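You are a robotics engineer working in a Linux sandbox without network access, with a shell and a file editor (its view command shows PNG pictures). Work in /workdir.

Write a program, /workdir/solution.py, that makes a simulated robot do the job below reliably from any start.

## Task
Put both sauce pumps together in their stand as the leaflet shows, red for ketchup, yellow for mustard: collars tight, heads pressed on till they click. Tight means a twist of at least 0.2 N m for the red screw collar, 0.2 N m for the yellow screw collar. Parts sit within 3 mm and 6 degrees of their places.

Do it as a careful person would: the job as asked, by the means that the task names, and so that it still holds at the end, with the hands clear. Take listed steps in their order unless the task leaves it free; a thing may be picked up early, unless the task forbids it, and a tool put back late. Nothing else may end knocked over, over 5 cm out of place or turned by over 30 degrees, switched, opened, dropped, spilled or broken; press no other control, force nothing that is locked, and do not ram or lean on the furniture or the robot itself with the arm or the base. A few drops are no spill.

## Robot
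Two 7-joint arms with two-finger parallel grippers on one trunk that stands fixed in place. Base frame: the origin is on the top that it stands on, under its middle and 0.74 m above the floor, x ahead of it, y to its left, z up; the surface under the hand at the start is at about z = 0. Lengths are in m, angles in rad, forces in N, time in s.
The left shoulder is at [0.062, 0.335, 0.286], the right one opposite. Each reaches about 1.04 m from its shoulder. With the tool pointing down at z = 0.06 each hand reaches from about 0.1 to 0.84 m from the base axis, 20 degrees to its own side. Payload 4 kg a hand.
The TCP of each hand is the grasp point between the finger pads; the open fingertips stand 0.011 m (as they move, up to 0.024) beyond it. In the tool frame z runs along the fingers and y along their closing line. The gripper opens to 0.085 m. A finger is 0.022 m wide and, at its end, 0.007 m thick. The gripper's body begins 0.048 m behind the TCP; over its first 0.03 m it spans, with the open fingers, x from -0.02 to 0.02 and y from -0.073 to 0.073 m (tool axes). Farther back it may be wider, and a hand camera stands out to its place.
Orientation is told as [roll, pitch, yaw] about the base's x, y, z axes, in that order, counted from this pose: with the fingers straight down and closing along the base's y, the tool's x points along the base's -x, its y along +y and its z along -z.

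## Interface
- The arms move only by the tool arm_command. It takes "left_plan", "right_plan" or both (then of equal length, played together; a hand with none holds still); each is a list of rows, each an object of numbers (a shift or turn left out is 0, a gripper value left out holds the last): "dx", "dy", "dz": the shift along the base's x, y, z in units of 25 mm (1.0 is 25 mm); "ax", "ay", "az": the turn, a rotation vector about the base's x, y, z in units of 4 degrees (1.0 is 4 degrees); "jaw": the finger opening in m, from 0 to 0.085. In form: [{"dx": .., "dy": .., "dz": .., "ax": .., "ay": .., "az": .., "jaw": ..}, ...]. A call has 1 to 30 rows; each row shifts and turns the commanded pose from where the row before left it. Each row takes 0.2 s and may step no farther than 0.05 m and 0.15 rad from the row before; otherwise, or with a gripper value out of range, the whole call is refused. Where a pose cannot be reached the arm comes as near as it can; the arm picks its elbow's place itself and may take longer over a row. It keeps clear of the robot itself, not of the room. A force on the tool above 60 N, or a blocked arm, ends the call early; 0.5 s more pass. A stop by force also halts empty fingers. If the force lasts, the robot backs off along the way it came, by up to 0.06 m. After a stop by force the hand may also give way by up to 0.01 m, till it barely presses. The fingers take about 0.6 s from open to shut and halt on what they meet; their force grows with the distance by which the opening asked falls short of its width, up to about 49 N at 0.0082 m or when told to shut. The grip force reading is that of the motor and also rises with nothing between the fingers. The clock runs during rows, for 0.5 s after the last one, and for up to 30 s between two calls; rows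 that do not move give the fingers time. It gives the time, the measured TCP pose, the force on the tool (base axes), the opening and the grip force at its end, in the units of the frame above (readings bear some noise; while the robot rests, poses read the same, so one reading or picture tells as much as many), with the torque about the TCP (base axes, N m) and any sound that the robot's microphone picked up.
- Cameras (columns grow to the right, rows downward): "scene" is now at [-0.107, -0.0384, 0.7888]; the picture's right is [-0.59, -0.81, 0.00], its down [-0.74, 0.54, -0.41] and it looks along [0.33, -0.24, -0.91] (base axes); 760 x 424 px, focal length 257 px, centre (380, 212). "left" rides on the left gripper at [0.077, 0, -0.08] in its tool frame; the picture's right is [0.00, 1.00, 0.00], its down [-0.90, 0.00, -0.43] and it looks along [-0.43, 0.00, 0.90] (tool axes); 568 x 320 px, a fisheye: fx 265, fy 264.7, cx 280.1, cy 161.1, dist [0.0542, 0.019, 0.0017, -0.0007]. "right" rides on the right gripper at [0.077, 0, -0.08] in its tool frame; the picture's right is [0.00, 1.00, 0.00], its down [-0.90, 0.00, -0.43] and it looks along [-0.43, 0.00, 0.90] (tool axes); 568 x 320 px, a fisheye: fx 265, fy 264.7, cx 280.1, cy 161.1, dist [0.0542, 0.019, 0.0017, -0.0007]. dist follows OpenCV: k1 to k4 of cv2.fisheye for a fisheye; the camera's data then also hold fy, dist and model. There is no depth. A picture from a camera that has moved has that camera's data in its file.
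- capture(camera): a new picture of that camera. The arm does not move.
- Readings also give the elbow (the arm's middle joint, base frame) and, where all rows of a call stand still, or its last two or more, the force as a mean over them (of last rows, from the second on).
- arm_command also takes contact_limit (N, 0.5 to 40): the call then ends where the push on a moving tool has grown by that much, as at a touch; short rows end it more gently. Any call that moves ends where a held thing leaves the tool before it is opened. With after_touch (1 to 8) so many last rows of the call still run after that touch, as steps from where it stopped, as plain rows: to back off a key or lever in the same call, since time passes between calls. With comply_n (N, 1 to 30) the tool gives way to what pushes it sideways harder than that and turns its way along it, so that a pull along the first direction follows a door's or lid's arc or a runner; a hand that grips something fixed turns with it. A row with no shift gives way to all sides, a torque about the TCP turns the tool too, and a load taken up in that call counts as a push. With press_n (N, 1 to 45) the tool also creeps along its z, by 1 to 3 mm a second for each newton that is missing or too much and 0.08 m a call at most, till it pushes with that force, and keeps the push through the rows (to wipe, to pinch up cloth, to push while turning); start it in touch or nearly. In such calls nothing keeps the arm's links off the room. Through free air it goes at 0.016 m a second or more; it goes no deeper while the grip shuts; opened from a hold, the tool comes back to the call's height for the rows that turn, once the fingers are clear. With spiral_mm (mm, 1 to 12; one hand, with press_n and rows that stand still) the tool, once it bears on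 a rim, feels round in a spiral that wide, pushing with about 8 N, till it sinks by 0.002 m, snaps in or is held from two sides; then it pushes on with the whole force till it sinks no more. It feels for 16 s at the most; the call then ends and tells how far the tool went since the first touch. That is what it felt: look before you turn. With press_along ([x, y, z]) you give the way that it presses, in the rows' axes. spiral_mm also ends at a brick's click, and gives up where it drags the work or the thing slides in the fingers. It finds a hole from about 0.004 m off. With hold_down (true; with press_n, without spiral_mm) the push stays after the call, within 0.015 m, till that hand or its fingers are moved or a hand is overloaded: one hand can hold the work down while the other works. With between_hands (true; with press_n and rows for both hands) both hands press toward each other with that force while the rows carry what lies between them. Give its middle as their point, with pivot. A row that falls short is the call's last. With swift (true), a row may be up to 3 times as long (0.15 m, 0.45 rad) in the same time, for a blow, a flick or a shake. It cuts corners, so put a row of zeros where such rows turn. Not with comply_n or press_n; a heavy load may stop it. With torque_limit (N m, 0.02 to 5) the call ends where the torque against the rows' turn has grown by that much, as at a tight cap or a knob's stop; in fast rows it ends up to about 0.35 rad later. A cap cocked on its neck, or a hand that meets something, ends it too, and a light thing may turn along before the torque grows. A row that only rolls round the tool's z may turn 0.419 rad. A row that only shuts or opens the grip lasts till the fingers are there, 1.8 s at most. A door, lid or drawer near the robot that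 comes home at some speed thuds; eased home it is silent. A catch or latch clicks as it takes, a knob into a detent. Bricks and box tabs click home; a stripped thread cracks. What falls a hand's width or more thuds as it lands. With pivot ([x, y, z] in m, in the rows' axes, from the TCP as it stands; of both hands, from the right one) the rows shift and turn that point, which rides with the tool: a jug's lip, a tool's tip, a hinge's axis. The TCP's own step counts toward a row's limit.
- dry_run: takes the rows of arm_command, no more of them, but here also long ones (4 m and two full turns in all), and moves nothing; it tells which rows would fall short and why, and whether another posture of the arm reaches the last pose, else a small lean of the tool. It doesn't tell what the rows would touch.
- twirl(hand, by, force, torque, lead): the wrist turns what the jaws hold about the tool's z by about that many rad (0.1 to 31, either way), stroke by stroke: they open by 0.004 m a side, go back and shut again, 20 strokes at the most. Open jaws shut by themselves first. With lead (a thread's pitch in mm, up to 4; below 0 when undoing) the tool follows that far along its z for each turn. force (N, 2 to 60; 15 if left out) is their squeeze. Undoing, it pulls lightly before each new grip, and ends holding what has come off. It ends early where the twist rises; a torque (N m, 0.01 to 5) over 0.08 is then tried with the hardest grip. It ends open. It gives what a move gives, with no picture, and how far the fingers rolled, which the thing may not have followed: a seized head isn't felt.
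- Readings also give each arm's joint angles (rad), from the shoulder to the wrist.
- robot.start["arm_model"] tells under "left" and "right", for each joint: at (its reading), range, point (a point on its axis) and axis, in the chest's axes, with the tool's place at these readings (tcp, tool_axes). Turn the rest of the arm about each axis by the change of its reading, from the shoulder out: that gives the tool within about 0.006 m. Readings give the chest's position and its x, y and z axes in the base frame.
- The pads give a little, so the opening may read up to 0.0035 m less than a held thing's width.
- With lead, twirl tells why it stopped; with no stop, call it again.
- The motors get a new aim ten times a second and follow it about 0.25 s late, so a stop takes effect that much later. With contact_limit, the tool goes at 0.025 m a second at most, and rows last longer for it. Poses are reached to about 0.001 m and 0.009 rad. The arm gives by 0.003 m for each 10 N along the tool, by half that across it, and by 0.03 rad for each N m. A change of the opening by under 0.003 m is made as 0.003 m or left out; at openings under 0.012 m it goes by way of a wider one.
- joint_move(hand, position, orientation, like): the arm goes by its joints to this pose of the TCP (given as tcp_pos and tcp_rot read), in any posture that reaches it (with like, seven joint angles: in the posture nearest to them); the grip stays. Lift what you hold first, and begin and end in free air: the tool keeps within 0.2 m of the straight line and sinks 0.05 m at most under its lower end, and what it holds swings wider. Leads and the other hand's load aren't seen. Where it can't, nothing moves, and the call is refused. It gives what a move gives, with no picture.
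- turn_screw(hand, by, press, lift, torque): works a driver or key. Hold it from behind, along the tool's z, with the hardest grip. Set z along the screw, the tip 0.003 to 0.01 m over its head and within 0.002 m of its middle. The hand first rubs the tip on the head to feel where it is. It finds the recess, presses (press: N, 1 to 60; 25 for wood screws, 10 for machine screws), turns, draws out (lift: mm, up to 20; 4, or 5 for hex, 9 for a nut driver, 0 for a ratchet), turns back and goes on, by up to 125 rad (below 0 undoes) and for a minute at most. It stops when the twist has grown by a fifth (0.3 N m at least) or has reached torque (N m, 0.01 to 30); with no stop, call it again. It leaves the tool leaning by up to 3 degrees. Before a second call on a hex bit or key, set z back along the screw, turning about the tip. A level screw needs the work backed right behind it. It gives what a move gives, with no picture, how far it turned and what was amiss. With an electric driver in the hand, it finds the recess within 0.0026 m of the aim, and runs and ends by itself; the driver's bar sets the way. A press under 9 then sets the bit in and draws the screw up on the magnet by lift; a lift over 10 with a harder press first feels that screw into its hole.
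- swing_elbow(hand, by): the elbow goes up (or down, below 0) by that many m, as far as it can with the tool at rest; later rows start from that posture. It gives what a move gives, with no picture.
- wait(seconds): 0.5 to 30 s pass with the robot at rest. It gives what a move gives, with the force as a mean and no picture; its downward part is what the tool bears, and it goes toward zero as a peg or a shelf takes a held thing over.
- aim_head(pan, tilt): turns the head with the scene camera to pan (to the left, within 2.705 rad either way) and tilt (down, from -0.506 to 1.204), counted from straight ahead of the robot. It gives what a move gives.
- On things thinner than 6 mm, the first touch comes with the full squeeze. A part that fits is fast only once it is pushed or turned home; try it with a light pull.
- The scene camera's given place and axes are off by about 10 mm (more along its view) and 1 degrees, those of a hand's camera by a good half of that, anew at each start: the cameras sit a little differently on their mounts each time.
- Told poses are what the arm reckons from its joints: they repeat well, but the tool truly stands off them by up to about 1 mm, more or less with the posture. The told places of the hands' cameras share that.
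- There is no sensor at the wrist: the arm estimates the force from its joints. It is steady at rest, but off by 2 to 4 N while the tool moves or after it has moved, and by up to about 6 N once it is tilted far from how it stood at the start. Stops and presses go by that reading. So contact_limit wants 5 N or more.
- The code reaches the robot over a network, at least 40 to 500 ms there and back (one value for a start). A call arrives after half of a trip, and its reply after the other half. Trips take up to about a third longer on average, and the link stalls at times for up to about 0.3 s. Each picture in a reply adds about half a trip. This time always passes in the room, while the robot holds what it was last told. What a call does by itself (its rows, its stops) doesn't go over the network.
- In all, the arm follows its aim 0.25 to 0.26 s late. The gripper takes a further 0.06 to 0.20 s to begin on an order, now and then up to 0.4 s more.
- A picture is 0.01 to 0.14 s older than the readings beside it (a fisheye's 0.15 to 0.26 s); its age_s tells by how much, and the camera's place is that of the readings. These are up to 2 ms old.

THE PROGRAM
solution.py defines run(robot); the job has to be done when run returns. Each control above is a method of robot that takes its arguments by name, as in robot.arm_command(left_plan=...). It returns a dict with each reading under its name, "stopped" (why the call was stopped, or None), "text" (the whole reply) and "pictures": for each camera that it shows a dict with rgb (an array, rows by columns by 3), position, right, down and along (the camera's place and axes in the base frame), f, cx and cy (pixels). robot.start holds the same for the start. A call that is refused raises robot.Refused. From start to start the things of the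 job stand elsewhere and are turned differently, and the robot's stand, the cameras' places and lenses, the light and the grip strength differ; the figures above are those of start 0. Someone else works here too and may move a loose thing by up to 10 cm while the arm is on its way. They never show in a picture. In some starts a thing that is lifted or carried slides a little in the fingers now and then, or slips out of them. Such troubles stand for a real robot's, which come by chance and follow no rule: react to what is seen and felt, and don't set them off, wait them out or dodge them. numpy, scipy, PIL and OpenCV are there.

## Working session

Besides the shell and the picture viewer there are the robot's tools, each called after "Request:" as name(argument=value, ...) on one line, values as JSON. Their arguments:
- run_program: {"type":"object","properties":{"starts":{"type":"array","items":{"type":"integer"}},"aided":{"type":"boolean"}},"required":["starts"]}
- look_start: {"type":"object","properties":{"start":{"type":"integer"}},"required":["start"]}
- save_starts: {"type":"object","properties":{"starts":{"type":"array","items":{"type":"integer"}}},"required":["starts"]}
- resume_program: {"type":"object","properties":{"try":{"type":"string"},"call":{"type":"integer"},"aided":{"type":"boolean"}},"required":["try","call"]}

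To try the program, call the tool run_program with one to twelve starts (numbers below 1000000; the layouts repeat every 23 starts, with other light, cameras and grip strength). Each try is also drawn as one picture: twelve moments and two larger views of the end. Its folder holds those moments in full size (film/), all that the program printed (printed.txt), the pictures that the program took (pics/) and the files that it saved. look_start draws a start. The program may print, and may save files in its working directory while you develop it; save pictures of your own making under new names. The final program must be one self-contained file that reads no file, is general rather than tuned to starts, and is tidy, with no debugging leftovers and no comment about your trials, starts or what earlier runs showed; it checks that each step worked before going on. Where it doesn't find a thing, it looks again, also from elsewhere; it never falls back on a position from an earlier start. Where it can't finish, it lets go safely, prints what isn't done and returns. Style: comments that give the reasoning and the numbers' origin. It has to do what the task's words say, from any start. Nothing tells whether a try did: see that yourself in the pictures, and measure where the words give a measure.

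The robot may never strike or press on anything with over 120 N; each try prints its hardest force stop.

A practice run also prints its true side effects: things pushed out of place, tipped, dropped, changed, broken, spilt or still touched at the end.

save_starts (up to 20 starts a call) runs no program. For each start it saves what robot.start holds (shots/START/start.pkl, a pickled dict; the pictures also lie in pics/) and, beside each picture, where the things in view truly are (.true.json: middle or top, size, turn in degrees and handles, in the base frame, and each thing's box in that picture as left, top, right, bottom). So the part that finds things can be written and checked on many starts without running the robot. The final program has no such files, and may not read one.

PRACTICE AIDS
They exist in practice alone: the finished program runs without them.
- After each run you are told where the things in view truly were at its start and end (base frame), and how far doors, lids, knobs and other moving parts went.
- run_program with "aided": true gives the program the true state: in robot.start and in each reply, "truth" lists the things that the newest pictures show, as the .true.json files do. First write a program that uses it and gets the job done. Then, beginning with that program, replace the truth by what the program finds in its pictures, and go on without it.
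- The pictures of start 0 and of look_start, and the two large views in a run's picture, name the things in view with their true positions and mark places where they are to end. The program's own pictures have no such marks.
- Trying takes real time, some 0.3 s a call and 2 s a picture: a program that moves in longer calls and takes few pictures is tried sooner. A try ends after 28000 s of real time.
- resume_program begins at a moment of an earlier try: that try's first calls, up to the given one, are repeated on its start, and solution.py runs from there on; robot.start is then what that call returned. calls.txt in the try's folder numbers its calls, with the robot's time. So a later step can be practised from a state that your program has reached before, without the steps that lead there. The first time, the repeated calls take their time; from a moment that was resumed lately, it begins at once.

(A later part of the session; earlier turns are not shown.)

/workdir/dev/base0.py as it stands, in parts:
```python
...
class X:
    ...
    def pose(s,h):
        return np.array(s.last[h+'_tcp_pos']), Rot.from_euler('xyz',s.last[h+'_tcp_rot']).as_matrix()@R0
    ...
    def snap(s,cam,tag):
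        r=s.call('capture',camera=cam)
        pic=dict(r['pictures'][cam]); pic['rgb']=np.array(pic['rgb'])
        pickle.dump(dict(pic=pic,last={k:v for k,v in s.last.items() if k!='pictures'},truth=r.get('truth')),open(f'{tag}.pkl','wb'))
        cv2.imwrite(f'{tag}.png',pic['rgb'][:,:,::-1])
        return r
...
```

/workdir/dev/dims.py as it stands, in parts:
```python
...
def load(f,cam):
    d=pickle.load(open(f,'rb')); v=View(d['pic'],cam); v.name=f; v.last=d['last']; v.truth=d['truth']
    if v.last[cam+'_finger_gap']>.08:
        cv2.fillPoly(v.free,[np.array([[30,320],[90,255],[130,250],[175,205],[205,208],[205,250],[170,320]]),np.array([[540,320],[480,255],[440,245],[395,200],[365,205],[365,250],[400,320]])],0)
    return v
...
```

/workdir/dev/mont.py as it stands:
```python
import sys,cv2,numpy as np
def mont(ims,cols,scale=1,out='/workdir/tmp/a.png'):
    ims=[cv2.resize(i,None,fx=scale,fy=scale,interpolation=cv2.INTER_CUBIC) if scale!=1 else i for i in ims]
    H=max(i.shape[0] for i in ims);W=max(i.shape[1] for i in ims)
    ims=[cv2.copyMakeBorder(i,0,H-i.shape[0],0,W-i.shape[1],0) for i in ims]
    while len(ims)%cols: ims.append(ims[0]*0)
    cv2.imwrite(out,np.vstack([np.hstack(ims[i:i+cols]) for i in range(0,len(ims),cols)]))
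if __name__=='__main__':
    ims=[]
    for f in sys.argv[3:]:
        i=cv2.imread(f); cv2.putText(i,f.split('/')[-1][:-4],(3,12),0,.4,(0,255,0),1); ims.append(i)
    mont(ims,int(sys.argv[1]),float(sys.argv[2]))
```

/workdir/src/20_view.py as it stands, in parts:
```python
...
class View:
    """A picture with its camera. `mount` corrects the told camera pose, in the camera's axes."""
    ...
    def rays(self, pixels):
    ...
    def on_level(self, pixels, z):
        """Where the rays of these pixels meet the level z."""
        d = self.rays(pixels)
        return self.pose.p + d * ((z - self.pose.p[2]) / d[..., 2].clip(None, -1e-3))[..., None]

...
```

Request:
resume_program(try="runs/011_start3", call=178, aided=true)

```text
start 3: the program ran to its end; ended at 455 s after 61 calls; force stops 0; side effects: none; picture: runs/012_start3/film.png
truly, at the start (base frame, m): sauce jar middle [0.294, -0.386, 0.05], turned -172.0 degrees; red jar lid middle [0.598, -0.379, 0.013], turned 163.0 degrees; pump barrel middle [0.389, -0.365, 0.057], turned 174.0 degrees; valve ball middle [0.422, -0.134, 0.027], turned 81.0 degrees; pump spring middle [0.649, -0.152, 0.02], turned -33.0 degrees; red plunger middle [0.356, 0.096, 0.033], turned 62.0 degrees; sauce jar middle [0.474, 0.531, 0.05], turned -6.0 degrees; yellow jar lid middle [0.547, 0.391, 0.013], turned 53.0 degrees; pump barrel middle [0.443, 0.088, 0.063], turned -40.0 degrees; valve ball middle [0.369, 0.247, 0.027], turned 67.0 degrees; pump spring middle [0.573, 0.191, 0.02], turned 35.0 degrees; yellow plunger middle [0.338, 0.143, 0.033], turned 103.0 degrees; red screw collar middle [0.585, -0.007, 0.012], turned -53.0 degrees; red pump head middle [0.522, -0.144, 0.015],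 turned -57.0 degrees; yellow screw collar middle [0.386, 0.502, 0.012], turned 43.0 degrees; yellow pump head middle [0.61, 0.088, 0.015], turned 56.0 degrees
truly, at the end (base frame, m): sauce jar middle [0.451, -0.002, 0.056], turned -89.0 degrees; red jar lid middle [0.451, -0.001, 0.112], turned 89.0 degrees; pump barrel middle [0.451, -0.002, 0.07], turned -147.0 degrees; red plunger middle [0.45, -0.001, 0.142], turned -105.0 degrees; sauce jar middle [0.474, 0.531, 0.05], turned -6.0 degrees; yellow jar lid middle [0.547, 0.391, 0.013], turned 53.0 degrees; pump barrel middle [0.443, 0.088, 0.063], turned -40.0 degrees; valve ball middle [0.369, 0.247, 0.027], turned 67.0 degrees; pump spring middle [0.573, 0.191, 0.02], turned 35.0 degrees; yellow plunger middle [0.338, 0.143, 0.033], turned 103.0 degrees; red screw collar middle [0.451, -0.001, 0.125], turned -66.0 degrees; red pump head middle [0.481, -0.005, 0.178], turned 84.0 degrees; yellow screw collar middle [0.386, 0.502, 0.012], turned 43.0 degrees; yellow pump head middle [0.61, 0.088, 0.015], turned 56.0 degrees; drying board middle [0.384, -0.178, 0.02], turned 81.0 degrees; leaflet middle [0.197, -0.047, 0.133], turned 88.0 degrees
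ump head [0.482, -0.002, 0.184] 89.0 0 [0.169, 0.199]
   F 0.1679 [-0.3, 0.7, 16.5] []
   F 0.1674 [-0.7, 0.1, 19.8] []
   F 0.1668 [-1.0, -0.3, 22.8] []
      T red plunger [0.451, -0.001, 0.142] -101.0 3 [0.108, 0.175]
      T red pump head [0.483, -0.001, 0.182] 89.0 1 [0.167, 0.197]
   F 0.1628 [-1.8, 0.2, 22.8] [('heard', 'snap')]
   F 0.1627 [-2.5, -1.2, 27.8] []
   F 0.1626 [-2.2, -1.7, 32.2] []
      T red plunger [0.451, -0.001, 0.142] -101.0 2 [0.108, 0.175]
      T red pump head [0.483, -0.001, 0.177] 89.0 2 [0.161, 0.193]
   F 0.1621 [-1.9, -1.8, 34.7] []
   F 0.1616 [-2.9, -2.5, 39.4] []
   F 0.1609 [-2.1, -1.9, 41.0] []
      T red plunger [0.452, -0.001, 0.142] -101.0 5 [0.108, 0.176]
      T red pump head [0.485, 0.001, 0.176] 89.0 5 [0.156, 0.195]
   F 0.1585 [-1.1, -0.3, 42.2] []
   F 0.1549 [-1.3, 0.8, 40.2] []
   F 0.153 [-1.3, 1.1, 42.4] []
      T red plunger [0.452, -0.001, 0.142] -101.0 5 [0.108, 0.176]
      T red pump head [0.485, 0.001, 0.176] 89.0 6 [0.156, 0.195]
   F 0.1456 [-0.5, 1.9, 34.7] []
   F 0.1452 [-2.0, -0.6, 39.7] []
   F 0.1278 [-0.8, -0.1, 18.4] []
      T red plunger [0.451, -0.001, 0.142] -105.0 1 [0.109, 0.175]
      T red pump head [0.482, -0.004, 0.178] 84.0 1 [0.162, 0.193]
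   F 0.1277 [-1.3, -1.3, 23.5] []
   F 0.1275 [-2.1, -1.3, 28.3] []
   F 0.1275 [-3.6, -2.3, 33.4] []
      T red plunger [0.451, -0.001, 0.142] -105.0 1 [0.108, 0.175]
      T red pump head [0.483, -0.004, 0.177] 84.0 1 [0.162, 0.193]
      T red plunger [0.452, -0.001, 0.142] -105.0 1 [0.108, 0.175]
      T red pump head [0.483, -0.004, 0.177] 84.0 1 [0.162, 0.193]
   >> [0.4531, -0.0002, 0.1631] [-0.005, 0.012, 3.138] F [0.3, 0.2, 13.4] M [0.06, -0.03, 0.0] 0.032 []
      T red plunger [0.451, -0.001, 0.142] -105.0 1 [0.109, 0.175]
      T red pump head [0.482, -0.004, 0.178] 84.0 1 [0.162, 0.193]
   jaw 0.06 -> 0.0596 0.0 [-0.5, 0.4, 0.9]
      T red plunger [0.45, -0.001, 0.142] -105.0 0 [0.109, 0.175]
      T red pump head [0.481, -0.005, 0.178] 84.0 0 [0.163, 0.193]
  resync
  err [-2.6 -1.6 -7.5] [0.06 0.4  0.  ] [0.7, 0.7, -0.3]
      T red plunger [0.45, -0.001, 0.142] -105.0 0 [0.109, 0.175]
      T red screw collar [0.451, -0.001, 0.125] -66.0 0 [0.113, 0.137]
      T red pump head [0.481, -0.005, 0.178] 84.0 0 [0.163, 0.193]
      T red plunger [0.45, -0.001, 0.142] -105.0 0 [0.109, 0.175]
      T red screw collar [0.451, -0.001, 0.125] -66.0 0 [0.113, 0.137]
      T red pump head [0.481, -0.005, 0.178] 84.0 0 [0.163, 0.193]
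```

```bash
cd /workdir && cut -c1-200 runs/012_start3/printed.txt | head -30; tail -3 runs/012_start3/calls.txt
python3 dev/mont.py 2 1.5 runs/012_start3/h[0136].png
```

```text
  err [-0.1 -0.2  0.7] [ 0.07 -0.09  0.11] [2.3, 1.6, 0.4]
   jaw 0.05500000000000001 -> 0.0547 0.2 [1.9, 1.9, 0.5]
  err [ 0.1 -0.2  0.2] [-0.09  0.14  0.17] [0.4, -0.5, 1.7]
  err [ 0.3 -0.3 -0.2] [-0.09  0.14  0.17] [-0.8, -0.3, 1.0]
   jaw 0 -> 0.0356 39.9 [-0.7, -0.6, 1.8]
  err [-0.2 -0.4  0.5] [0.   0.   0.12] [1.5, 0.8, -0.1]
z 0.03547619390115149
  err [-0.3  0.1  0.3] [-0.   -0.11 -0.21] [1.0, 0.9, 1.0]
      T red plunger [0.45, -0.002, 0.143] -101.0 0 [0.11, 0.176]
      T red pump head [0.48, -0.003, 0.21] 89.0 0 [0.195, 0.225]
  err [ 0.  -0.1 -0.2] [-0.11 -0.11 -0.21] [1.8, 0.2, 2.3]
      T red plunger [0.45, -0.002, 0.143] -101.0 0 [0.11, 0.176]
      T red pump head [0.481, -0.002, 0.195] 89.0 0 [0.18, 0.21]
call 15
   F 0.1773 [1.3, -0.1, 2.1] []
   F 0.1743 [-0.1, -0.2, 2.8] []
   F 0.1742 [-0.9, -0.6, 7.5] []
      T red plunger [0.45, -0.002, 0.143] -101.0 0 [0.11, 0.176]
      T red pump head [0.481, -0.002, 0.189] 89.0 0 [0.174, 0.204]
   F 0.1716 [0.4, 0.7, 8.2] []
   F 0.1693 [0.5, -0.2, 10.3] []
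   F 0.1689 [0.4, 0.4, 12.3] []
      T red plunger [0.45, -0.002, 0.142] -101.0 1 [0.109, 0.175]
      T red pump head [0.482, -0.002, 0.184] 89.0 0 [0.169, 0.199]
   F 0.1679 [-0.3, 0.7, 16.5] []
   F 0.1674 [-0.7, 0.1, 19.8] []
   F 0.1668 [-1.0, -0.3, 22.8] []
      T red plunger [0.451, -0.001, 0.142] -101.0 3 [0.108, 0.175]
      T red pump head [0.483, -0.001, 0.182] 89.0 1 [0.167, 0.197]
   F 0.1628 [-1.8, 0.2, 22.8] [('heard', 'snap')]
237 453.1 s joint_move
238 454.4 s wait
239 454.6 s capture
```

View /workdir/tmp/a.png

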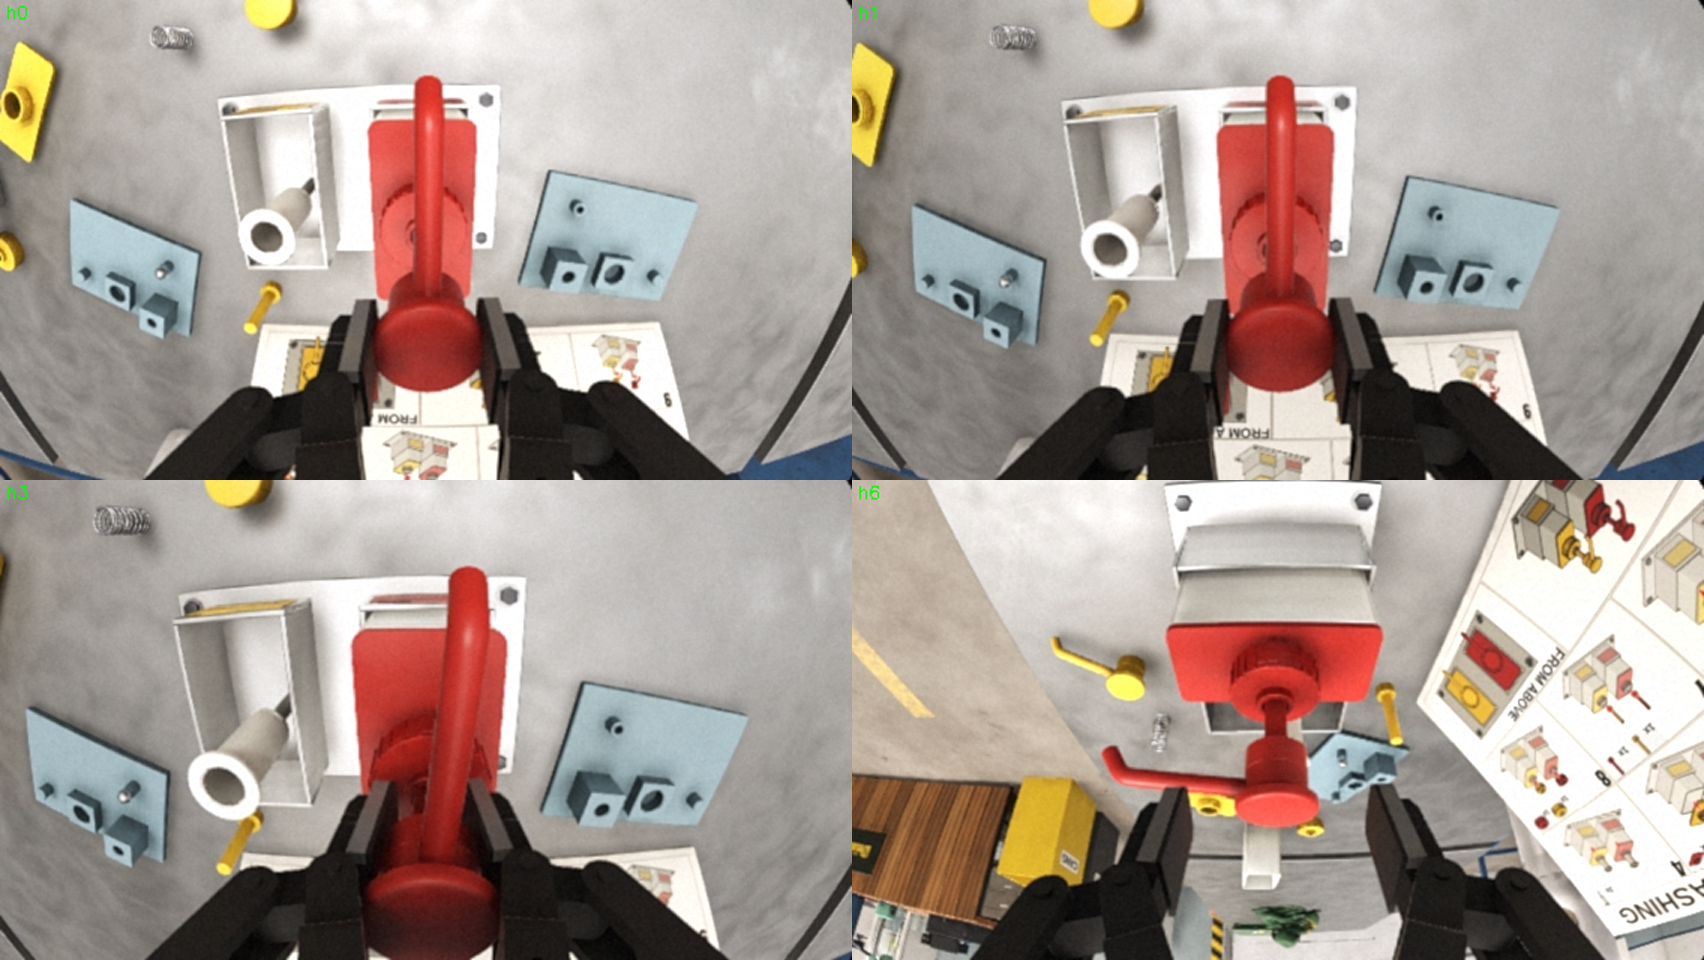

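```bash
cd /workdir
cat dev/dims.py; cat tmp/d1.py; ls runs/005_start3 runs/006_start3 | tr '\n' ' '
```

```text
# dev-only: fit dimensions, poses and camera mounts together with numeric derivatives
import sys,pickle,glob; sys.path.insert(0,'/workdir/dev')
from mont import mont
for f in ('00_head','10_solids','20_view'): exec(open(f'/workdir/src/{f}.py').read())
def load(f,cam):
    d=pickle.load(open(f,'rb')); v=View(d['pic'],cam); v.name=f; v.last=d['last']; v.truth=d['truth']
    if v.last[cam+'_finger_gap']>.08:
        cv2.fillPoly(v.free,[np.array([[30,320],[90,255],[130,250],[175,205],[205,208],[205,250],[170,320]]),np.array([[540,320],[480,255],[440,245],[395,200],[365,205],[365,250],[400,320]])],0)
    return v
def six(x): return Pose(np.array(x[:3])*MM,turn(np.array(x[3:6])*DEG))
def all_edges(solids,pose,eye,step):
    e=[s.edges(pose.local(eye),step) for s in solids]
    return pose(np.vstack([a[0] for a in e])),np.vstack([a[1] for a in e])@pose.R.T
def search(v,uv,n,L):
    s=np.arange(-L-1,L+1.01,.25); t=n[:,::-1]*[-1,1]
    prof=sum(sample(v.smooth,uv[:,None]+s[None,:,None]*n[:,None]+k*t[:,None]) for k in (-1,0,1))/3
    g=np.linalg.norm(prof[:,4:]-prof[:,:-4],axis=2)/1.7; s=s[2:-2]
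    pk=(g[:,1:-1]>=g[:,2:])&(g[:,1:-1]>g[:,:-2])
    sc=np.where(pk,np.sqrt(g[:,1:-1])*np.exp(-(s[1:-1]/L*1.5)**2),0); k=sc.argmax(1)+1; i=np.arange(len(k))
    a,b,c=g[i,k-1],g[i,k],g[i,k+1]
    return s[k]+.125*(a-c)/(a-2*b+c-1e-9),np.where(sc.max(1)>0,((b-3)/8).clip(0,1),0)
def fitall(views,build,x,sig,Ls=(5,4,3,2,2,1.5,1.5,1.5),step=.002,viewsig=(.4,.1)):
    """x: dict name->value (mm/deg); sig: dict of free names->prior sigma; build(x,view)->[(solids,pose,use)]"""
    x=dict(x); sig=dict(sig)
    for i,v in enumerate(views):
        for k in range(6):
            x.setdefault(f'{v.camera}{k}',0.); x.setdefault(f'v{i}_{k}',0.); sig[f'v{i}_{k}']=viewsig[k//3]
    x0=dict(x); names=list(sig)
    def setv(x,i):
        v=views[i]; v.pose=v.told@six([x[f'{v.camera}{k}']+x[f'v{i}_{k}'] for k in range(6)]); return v
    def pts(x,i,eye=None):
        v=setv(x,i); e=[all_edges(s,p,v.pose.p if eye is None else eye,step) for s,p,u in build(x,v) if u]
        return np.vstack([a[0] for a in e]),np.vstack([a[1] for a in e])
    for L in Ls:
        H=np.diag([1/sig[n]**2 for n in names]); b=np.array([(x0[n]-x[n])/sig[n]**2 for n in names]); R=[]
        for i,v in enumerate(views):
            P,T=pts(x,i); eye=v.pose.p.copy(); uv=v.project(P); t=v.project(P+T*1e-4)-uv; n=unit(t)[:,::-1]*[-1,1]
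            ok=v.shows(uv)&(np.linalg.norm(t,axis=1)>1e-4*100)&(sum(s.crossed(p.local(P),p.local(v.pose.p)) for ss,p,u in build(x,v) for s in ss)<.0004)
            if ok.sum()==0: v.dbg=(uv[ok],uv[ok],np.zeros(0)); continue
            r,w=search(v,uv[ok],n[ok],L); v.dbg=(uv[ok],uv[ok]+r[:,None]*n[ok],w)
            w=w/(1+(r/(L/3))**2)/.7**2; R.append(r[w>.1]); J=np.zeros((ok.sum(),len(names)))
            for j,nm in enumerate(names):
                if nm[0]=='v' and nm[1].isdigit() and not nm.startswith(f'v{i}_'): continue
                for h in (1e-3,-1e-3):
                    y=dict(x); y[nm]+=h; P2=pts(y,i,eye)[0]
                    if len(P2)==len(P): J[:,j]=(((v.project(P2)-uv)*n).sum(1)[ok]/h).clip(-50,50); break
            H+=J.T@(w[:,None]*J); b+=J.T@(w*r)
        d=np.linalg.solve(H,b)
        for n,e in zip(names,d): x[n]+=e
    sd=np.sqrt(np.diag(np.linalg.inv(H)))
    print('median px',np.median(abs(np.concatenate(R))).round(2),' '.join(f'{n}={x[n]:.2f}({s:.2f})' for n,s in zip(names,sd) if not(n[0]=='v' and n[1].isdigit())))
    print('view corr rms',np.round(np.std([[x[f'v{i}_{k}'] for k in range(6)] for i in range(len(views))],0),2))
    for i in range(len(views)): setv(x,i)
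    return x
def show(v,z=4,pad=12,bb=None):
    uv,hit,w=v.dbg
    lo,hi=bb if bb else (np.maximum(uv.min(0)-pad,0).astype(int),np.minimum(uv.max(0)+pad,v.size).astype(int))
    im=cv2.resize(v.rgb[lo[1]:hi[1],lo[0]:hi[0],::-1],None,fx=z,fy=z,interpolation=cv2.INTER_CUBIC)
    for a in uv: cv2.circle(im,tuple(((a-lo+.5)*z-.5).round().astype(int).tolist()),1,(255,80,0),-1)
    return im
exec(open('dev/dims.py').read())
V=[load(f,'right') for f in sorted(glob.glob('runs/006_start3/stand?.pkl'))]+[load(f,'left') for f in sorted(glob.glob('runs/006_start3/lstand?.pkl'))]
def flat(x,n): return Pose.flat(x[n+'x']*MM,x[n+'y']*MM,x.get(n+'z',0)*MM,x.get(n+'a',0)*DEG)
def build(x,v):
    st=[box(x['pw'],x['pd'],0,x['ph'])]+[box(x['bw'],x['bd'],x['ph'],x['bh'],x=s*x['pitch']/2,hole=box(x['iw'],x['id'],x['ph'],x['bh'])) for s in (-1,1)]
    st+=[cylinder(x['boltd'],x['ph'],x['bolth'],x=a*x['boltx'],y=b*x['bolty']) for a in (-1,1) for b in (-1,1)]
    bar=[cylinder(34,x['fl0'],113,hole=cylinder(x['bore'],x['fl0'],113,rims='t')),cylinder(x['body'],x['body0'],x['fl0'],rims='bs'),cylinder(x['tube'],0,x['body0'],rims='bs')]
    lid=[box(58,110,x['l0'],x['l1'],r=5),cylinder(x['neck'],x['l1'],25,hole=cylinder(x['neckin'],x['l1'],25,rims='t'))]
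    board=[box(160,110,0,x['boardh'])]
    x['Bz']=x['ph']
    return [(st,flat(x,'S'),1),(bar,flat(x,'B'),1),(lid,flat(x,'L'),1),(lid,flat(x,'M'),1),(board,flat(x,'D'),1)]
x=dict(pw=230,pd=138,ph=6,bw=66,bd=118,bh=56,pitch=105,iw=60,id=112,boltd=10,bolth=10,boltx=103,bolty=58,Sx=450.5,Sy=51.5,Sa=90,Bx=443,By=88,fl0=110,bore=20,body=24,body0=30,tube=8,
 l0=5,l1=9,neck=34,neckin=26,Lx=598,Ly=-379,La=163,Mx=547,My=391,Ma=53,boardh=10,Dx=384,Dy=-178,Da=81)
sig={k:5 for k in x}
for k in 'Bx By Lx Ly La Mx My Ma Dx Dy Da'.split(): sig[k]=.3
for k,v in enumerate([-1.43,1.24,-8.74,1.05,.07,.7]): x[f'right{k}']=v; sig[f'right{k}']=5
for k,v in enumerate([4.99,2.1,-2.99,-.16,.16,-.6]): x[f'left{k}']=v; sig[f'left{k}']=5
x=fitall(V,build,x,sig,step=.004)
pickle.dump(x,open('tmp/x3.pkl','wb'))
mont([show(V[i],2,bb=(np.array([0,0]),np.array([568,320]))) for i in (0,5,7,11)],2,.8)
runs/005_start3: calls.txt film film.png part0.pkl part0.png part1.pkl part1.png part2.pkl part2.png part3.pkl part3.png part4.pkl part4.png part5.pkl part5.png part6.pkl part6.png part7.pkl part7.png part8.pkl part8.png pics printed.txt solution.py stand0.pkl stand0.png stand1.pkl stand1.png stand10.pkl stand10.png stand11.pkl stand11.png stand2.pkl stand2.png stand3.pkl stand3.png stand4.pkl stand4.png stand5.pkl stand5.png stand6.pkl stand6.png stand7.pkl stand7.png stand8.pkl stand8.png stand9.pkl stand9.png  runs/006_start3: calls.txt film film.png grip0.pkl grip0.png grip1.pkl grip1.png grip2.pkl grip2.png grip3.pkl grip3.png grip4.pkl grip4.png lstand0.pkl lstand0.png lstand1.pkl lstand1.png lstand2.pkl lstand2.png lstand3.pkl lstand3.png lstand4.pkl lstand4.png lstand5.pkl lstand5.png pics printed.txt solution.py stand0.pkl stand0.png stand1.pkl stand1.png stand2.pkl stand2.png stand3.pkl stand3.png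 stand4.pkl stand4.png stand5.pkl stand5.png stand6.pkl stand6.png stand7.pkl stand7.png stand8.pkl stand8.png 
```

```bash
cd /workdir && python3 dev/mont.py 2 1.15 shots/{8,13,20,22}/pics/000_scene.png runs/012_start3/film/$(ls runs/012_start3/film | tail -1) runs/006_start3/grip1.png; ls runs/012_start3/film
```

```text
00_262s.png
01_276s.png
02_276s.png
03_291s.png
04_365s.png
05_384s.png
06_384s.png
07_405s.png
08_427s.png
09_453s.png
10_453s.png
11_455s.png
```

View /workdir/tmp/a.png

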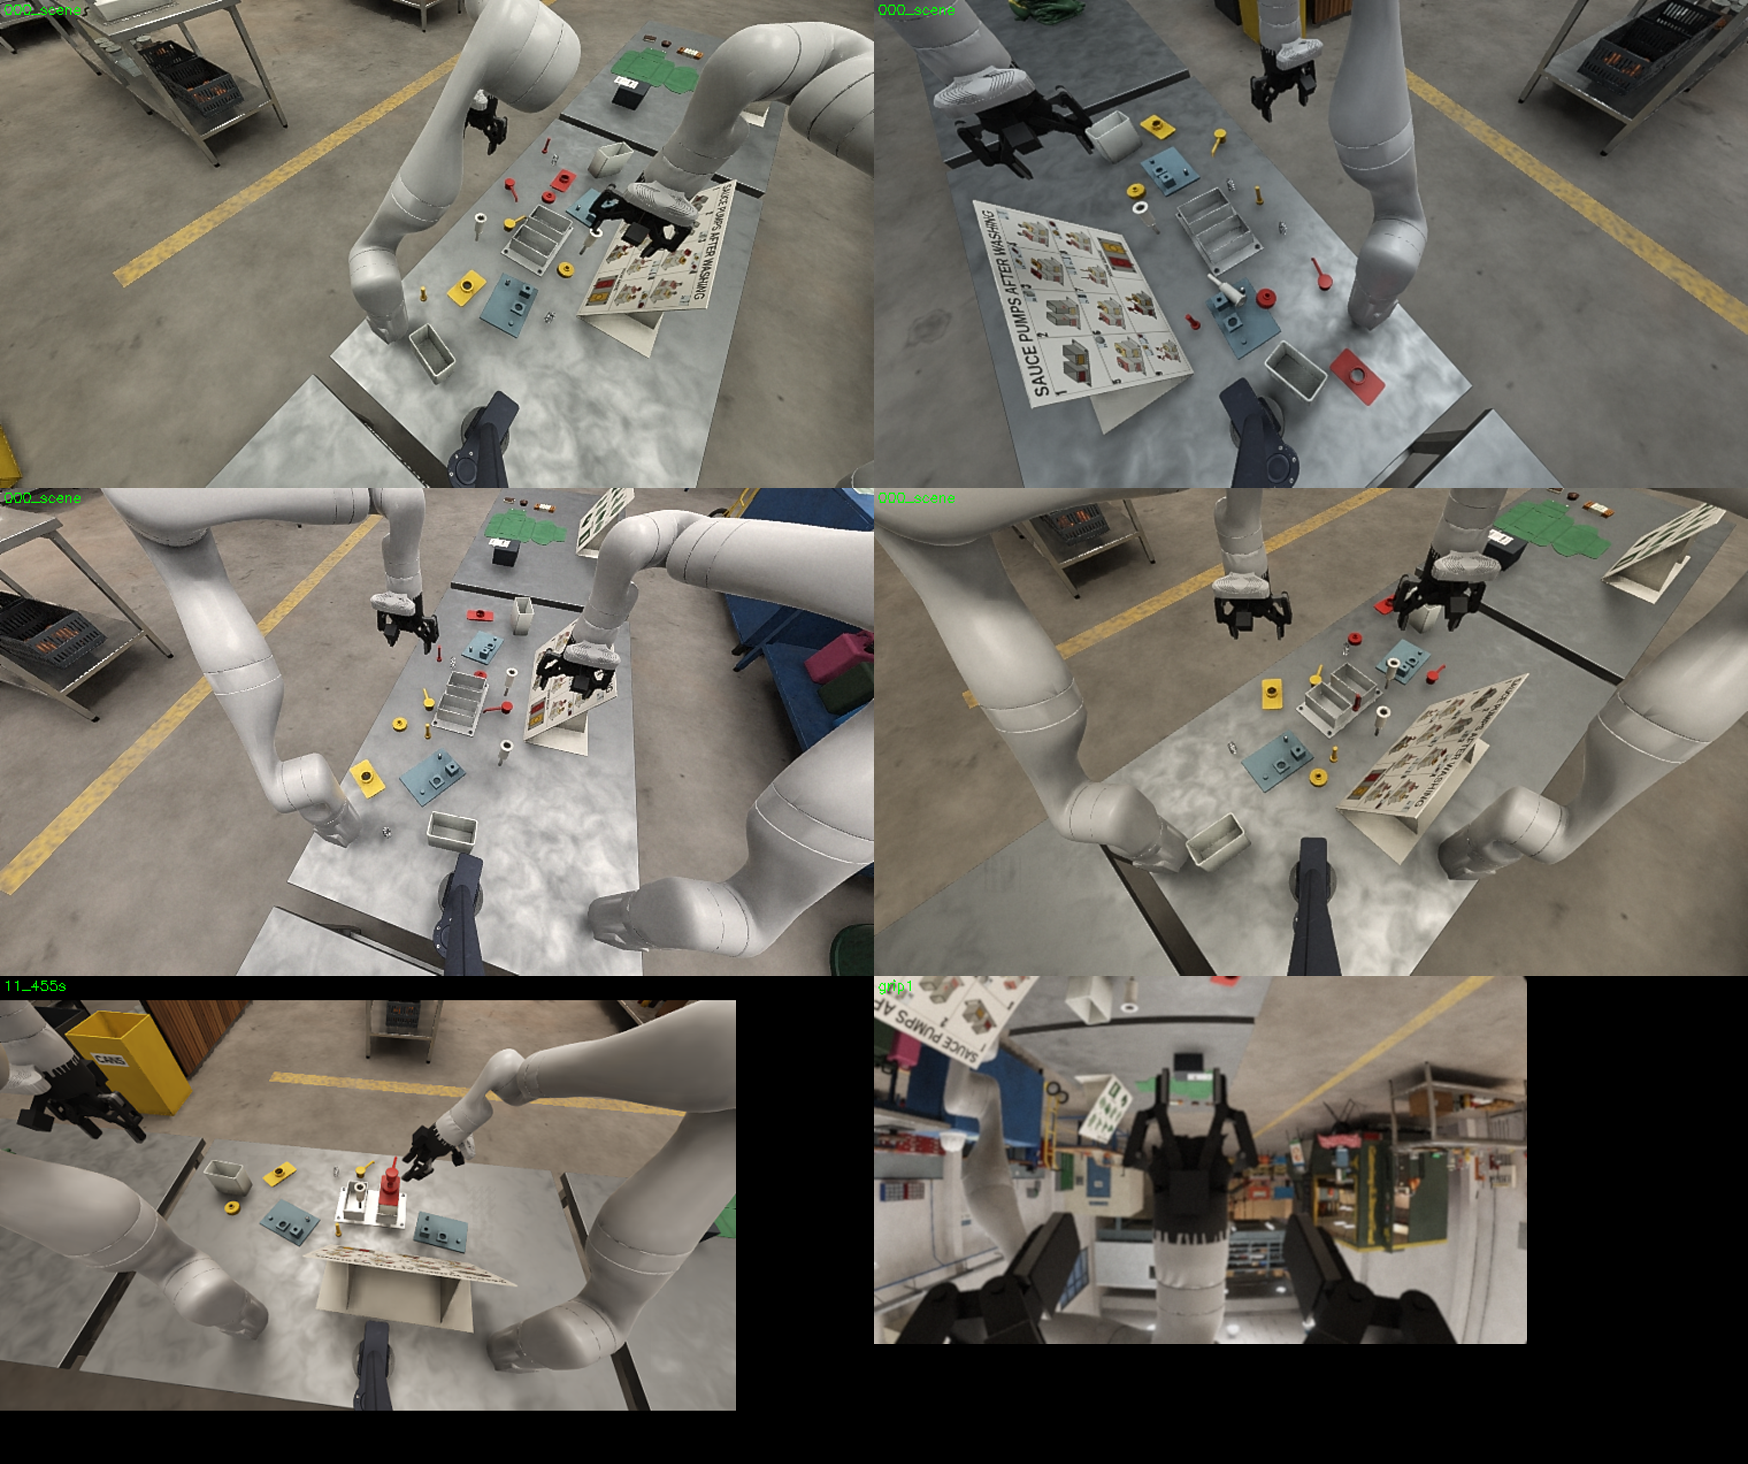

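```bash
cd /workdir && python3 - <<'E'
import pickle,numpy as np
exec(open('dev/dims.py').read())
x=pickle.load(open('tmp/x3.pkl','rb')); print({k:round(v,1) for k,v in x.items() if not (k[0]=='v' and k[1].isdigit())})
# head post from two scene pictures
for n in (0,8,13,20,22):
    s=pickle.load(open(f'shots/{n}/start.pkl','rb')); print(n,np.round(s['pictures']['scene']['position'],3),s['head pan, tilt'])
V={n:View(pickle.load(open(f'shots/{n}/start.pkl','rb'))['pictures']['scene'],'scene') for n in (8,13,20,22)}
tips={8:(507/1.15,396/1.15),13:((1236-874)/1.15,382/1.15),20:(470/1.15,(854-488)/1.15),22:((1312-874)/1.15,(838-488)/1.15)}
A=np.zeros((3,3));b=np.zeros(3)
for n,px in tips.items():
    d=V[n].rays(np.array(px)); M=np.eye(3)-np.outer(d,d); A+=M; b+=M@V[n].pose.p; print(n,[np.round(V[n].on_level(np.array(px),z),3)[:2] for z in (0,.1,.3,.5)])
print(np.linalg.solve(A,b))
for n,px in {8:(485/1.15,430/1.15),13:((1255-874)/1.15,428/1.15),20:(460/1.15,(893-488)/1.15),22:((1312-874)/1.15,(880-488)/1.15)}.items(): print(np.round(V[n].on_level(np.array(px),0),3), np.round(V[n].on_level(np.array(px)+[22,0],0),3))
E
python3 dev/mont.py 2 1.3 runs/012_start3/film/0[04]*.png runs/006_start3/grip{0,2}.png
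```

```text
{'pw': np.float64(228.0), 'pd': np.float64(137.8), 'ph': np.float64(2.2), 'bw': np.float64(64.5), 'bd': np.float64(117.0), 'bh': np.float64(53.9), 'pitch': np.float64(104.3), 'iw': np.float64(63.2), 'id': np.float64(115.6), 'boltd': np.float64(10.3), 'bolth': np.float64(6.5), 'boltx': np.float64(103.1), 'bolty': np.float64(58.1), 'Sx': np.float64(450.0), 'Sy': np.float64(50.1), 'Sa': np.float64(90.0), 'Bx': np.float64(443.0), 'By': np.float64(88.1), 'fl0': np.float64(114.3), 'bore': np.float64(20.0), 'body': np.float64(25.4), 'body0': np.float64(37.8), 'tube': np.float64(7.8), 'l0': np.float64(8.4), 'l1': np.float64(8.4), 'neck': np.float64(32.6), 'neckin': np.float64(25.9), 'Lx': np.float64(598.1), 'Ly': np.float64(-379.2), 'La': np.float64(162.8), 'Mx': np.float64(547.0), 'My': np.float64(390.6), 'Ma': np.float64(52.8), 'boardh': np.float64(7.1), 'Dx': np.float64(384.0), 'Dy': np.float64(-178.2), 'Da': np.float64(80.8), 'right0': np.float64(-1.0), 'right1': np.float64(-0.4), 'right2': np.float64(-7.3), 'right3': np.float64(0.9), 'right4': np.float64(0.1), 'right5': np.float64(0.7), 'left0': np.float64(6.1), 'left1': np.float64(0.9), 'left2': np.float64(-1.1), 'left3': np.float64(-0.2), 'left4': np.float64(-0.0), 'left5': np.float64(-0.1), 'Bz': np.float64(2.4)}
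0 [-0.107 -0.038  0.789] [-0.627, 1.154]
8 [-0.097  0.049  0.802] [0.66, 0.979]
13 [-0.1   -0.044  0.796] [-0.632, 1.045]
20 [-0.085  0.025  0.801] [0.318, 0.988]
22 [-0.086  0.003  0.797] [0.04, 1.042]
8 [array([ 0.089, -0.016]), array([ 0.066, -0.008]), array([0.019, 0.008]), array([-0.027,  0.024])]
13 [array([0.087, 0.022]), array([0.064, 0.013]), array([ 0.017, -0.003]), array([-0.03, -0.02])]
20 [array([ 0.093, -0.004]), array([ 0.07 , -0.001]), array([0.026, 0.007]), array([-0.018,  0.014])]
22 [array([0.094, 0.008]), array([0.072, 0.007]), array([0.026, 0.006]), array([-0.019,  0.005])]
[0.03906064 0.004007   0.22593927]
[-0.001 -0.012  0.   ] [ 0.034 -0.057  0.   ]
[-0.013  0.035  0.   ] [-0.043 -0.007  0.   ]
[ 0.001 -0.004  0.   ] [ 0.02  -0.061  0.   ]
[0.004 0.004 0.   ] [ 0.007 -0.051  0.   ]
```

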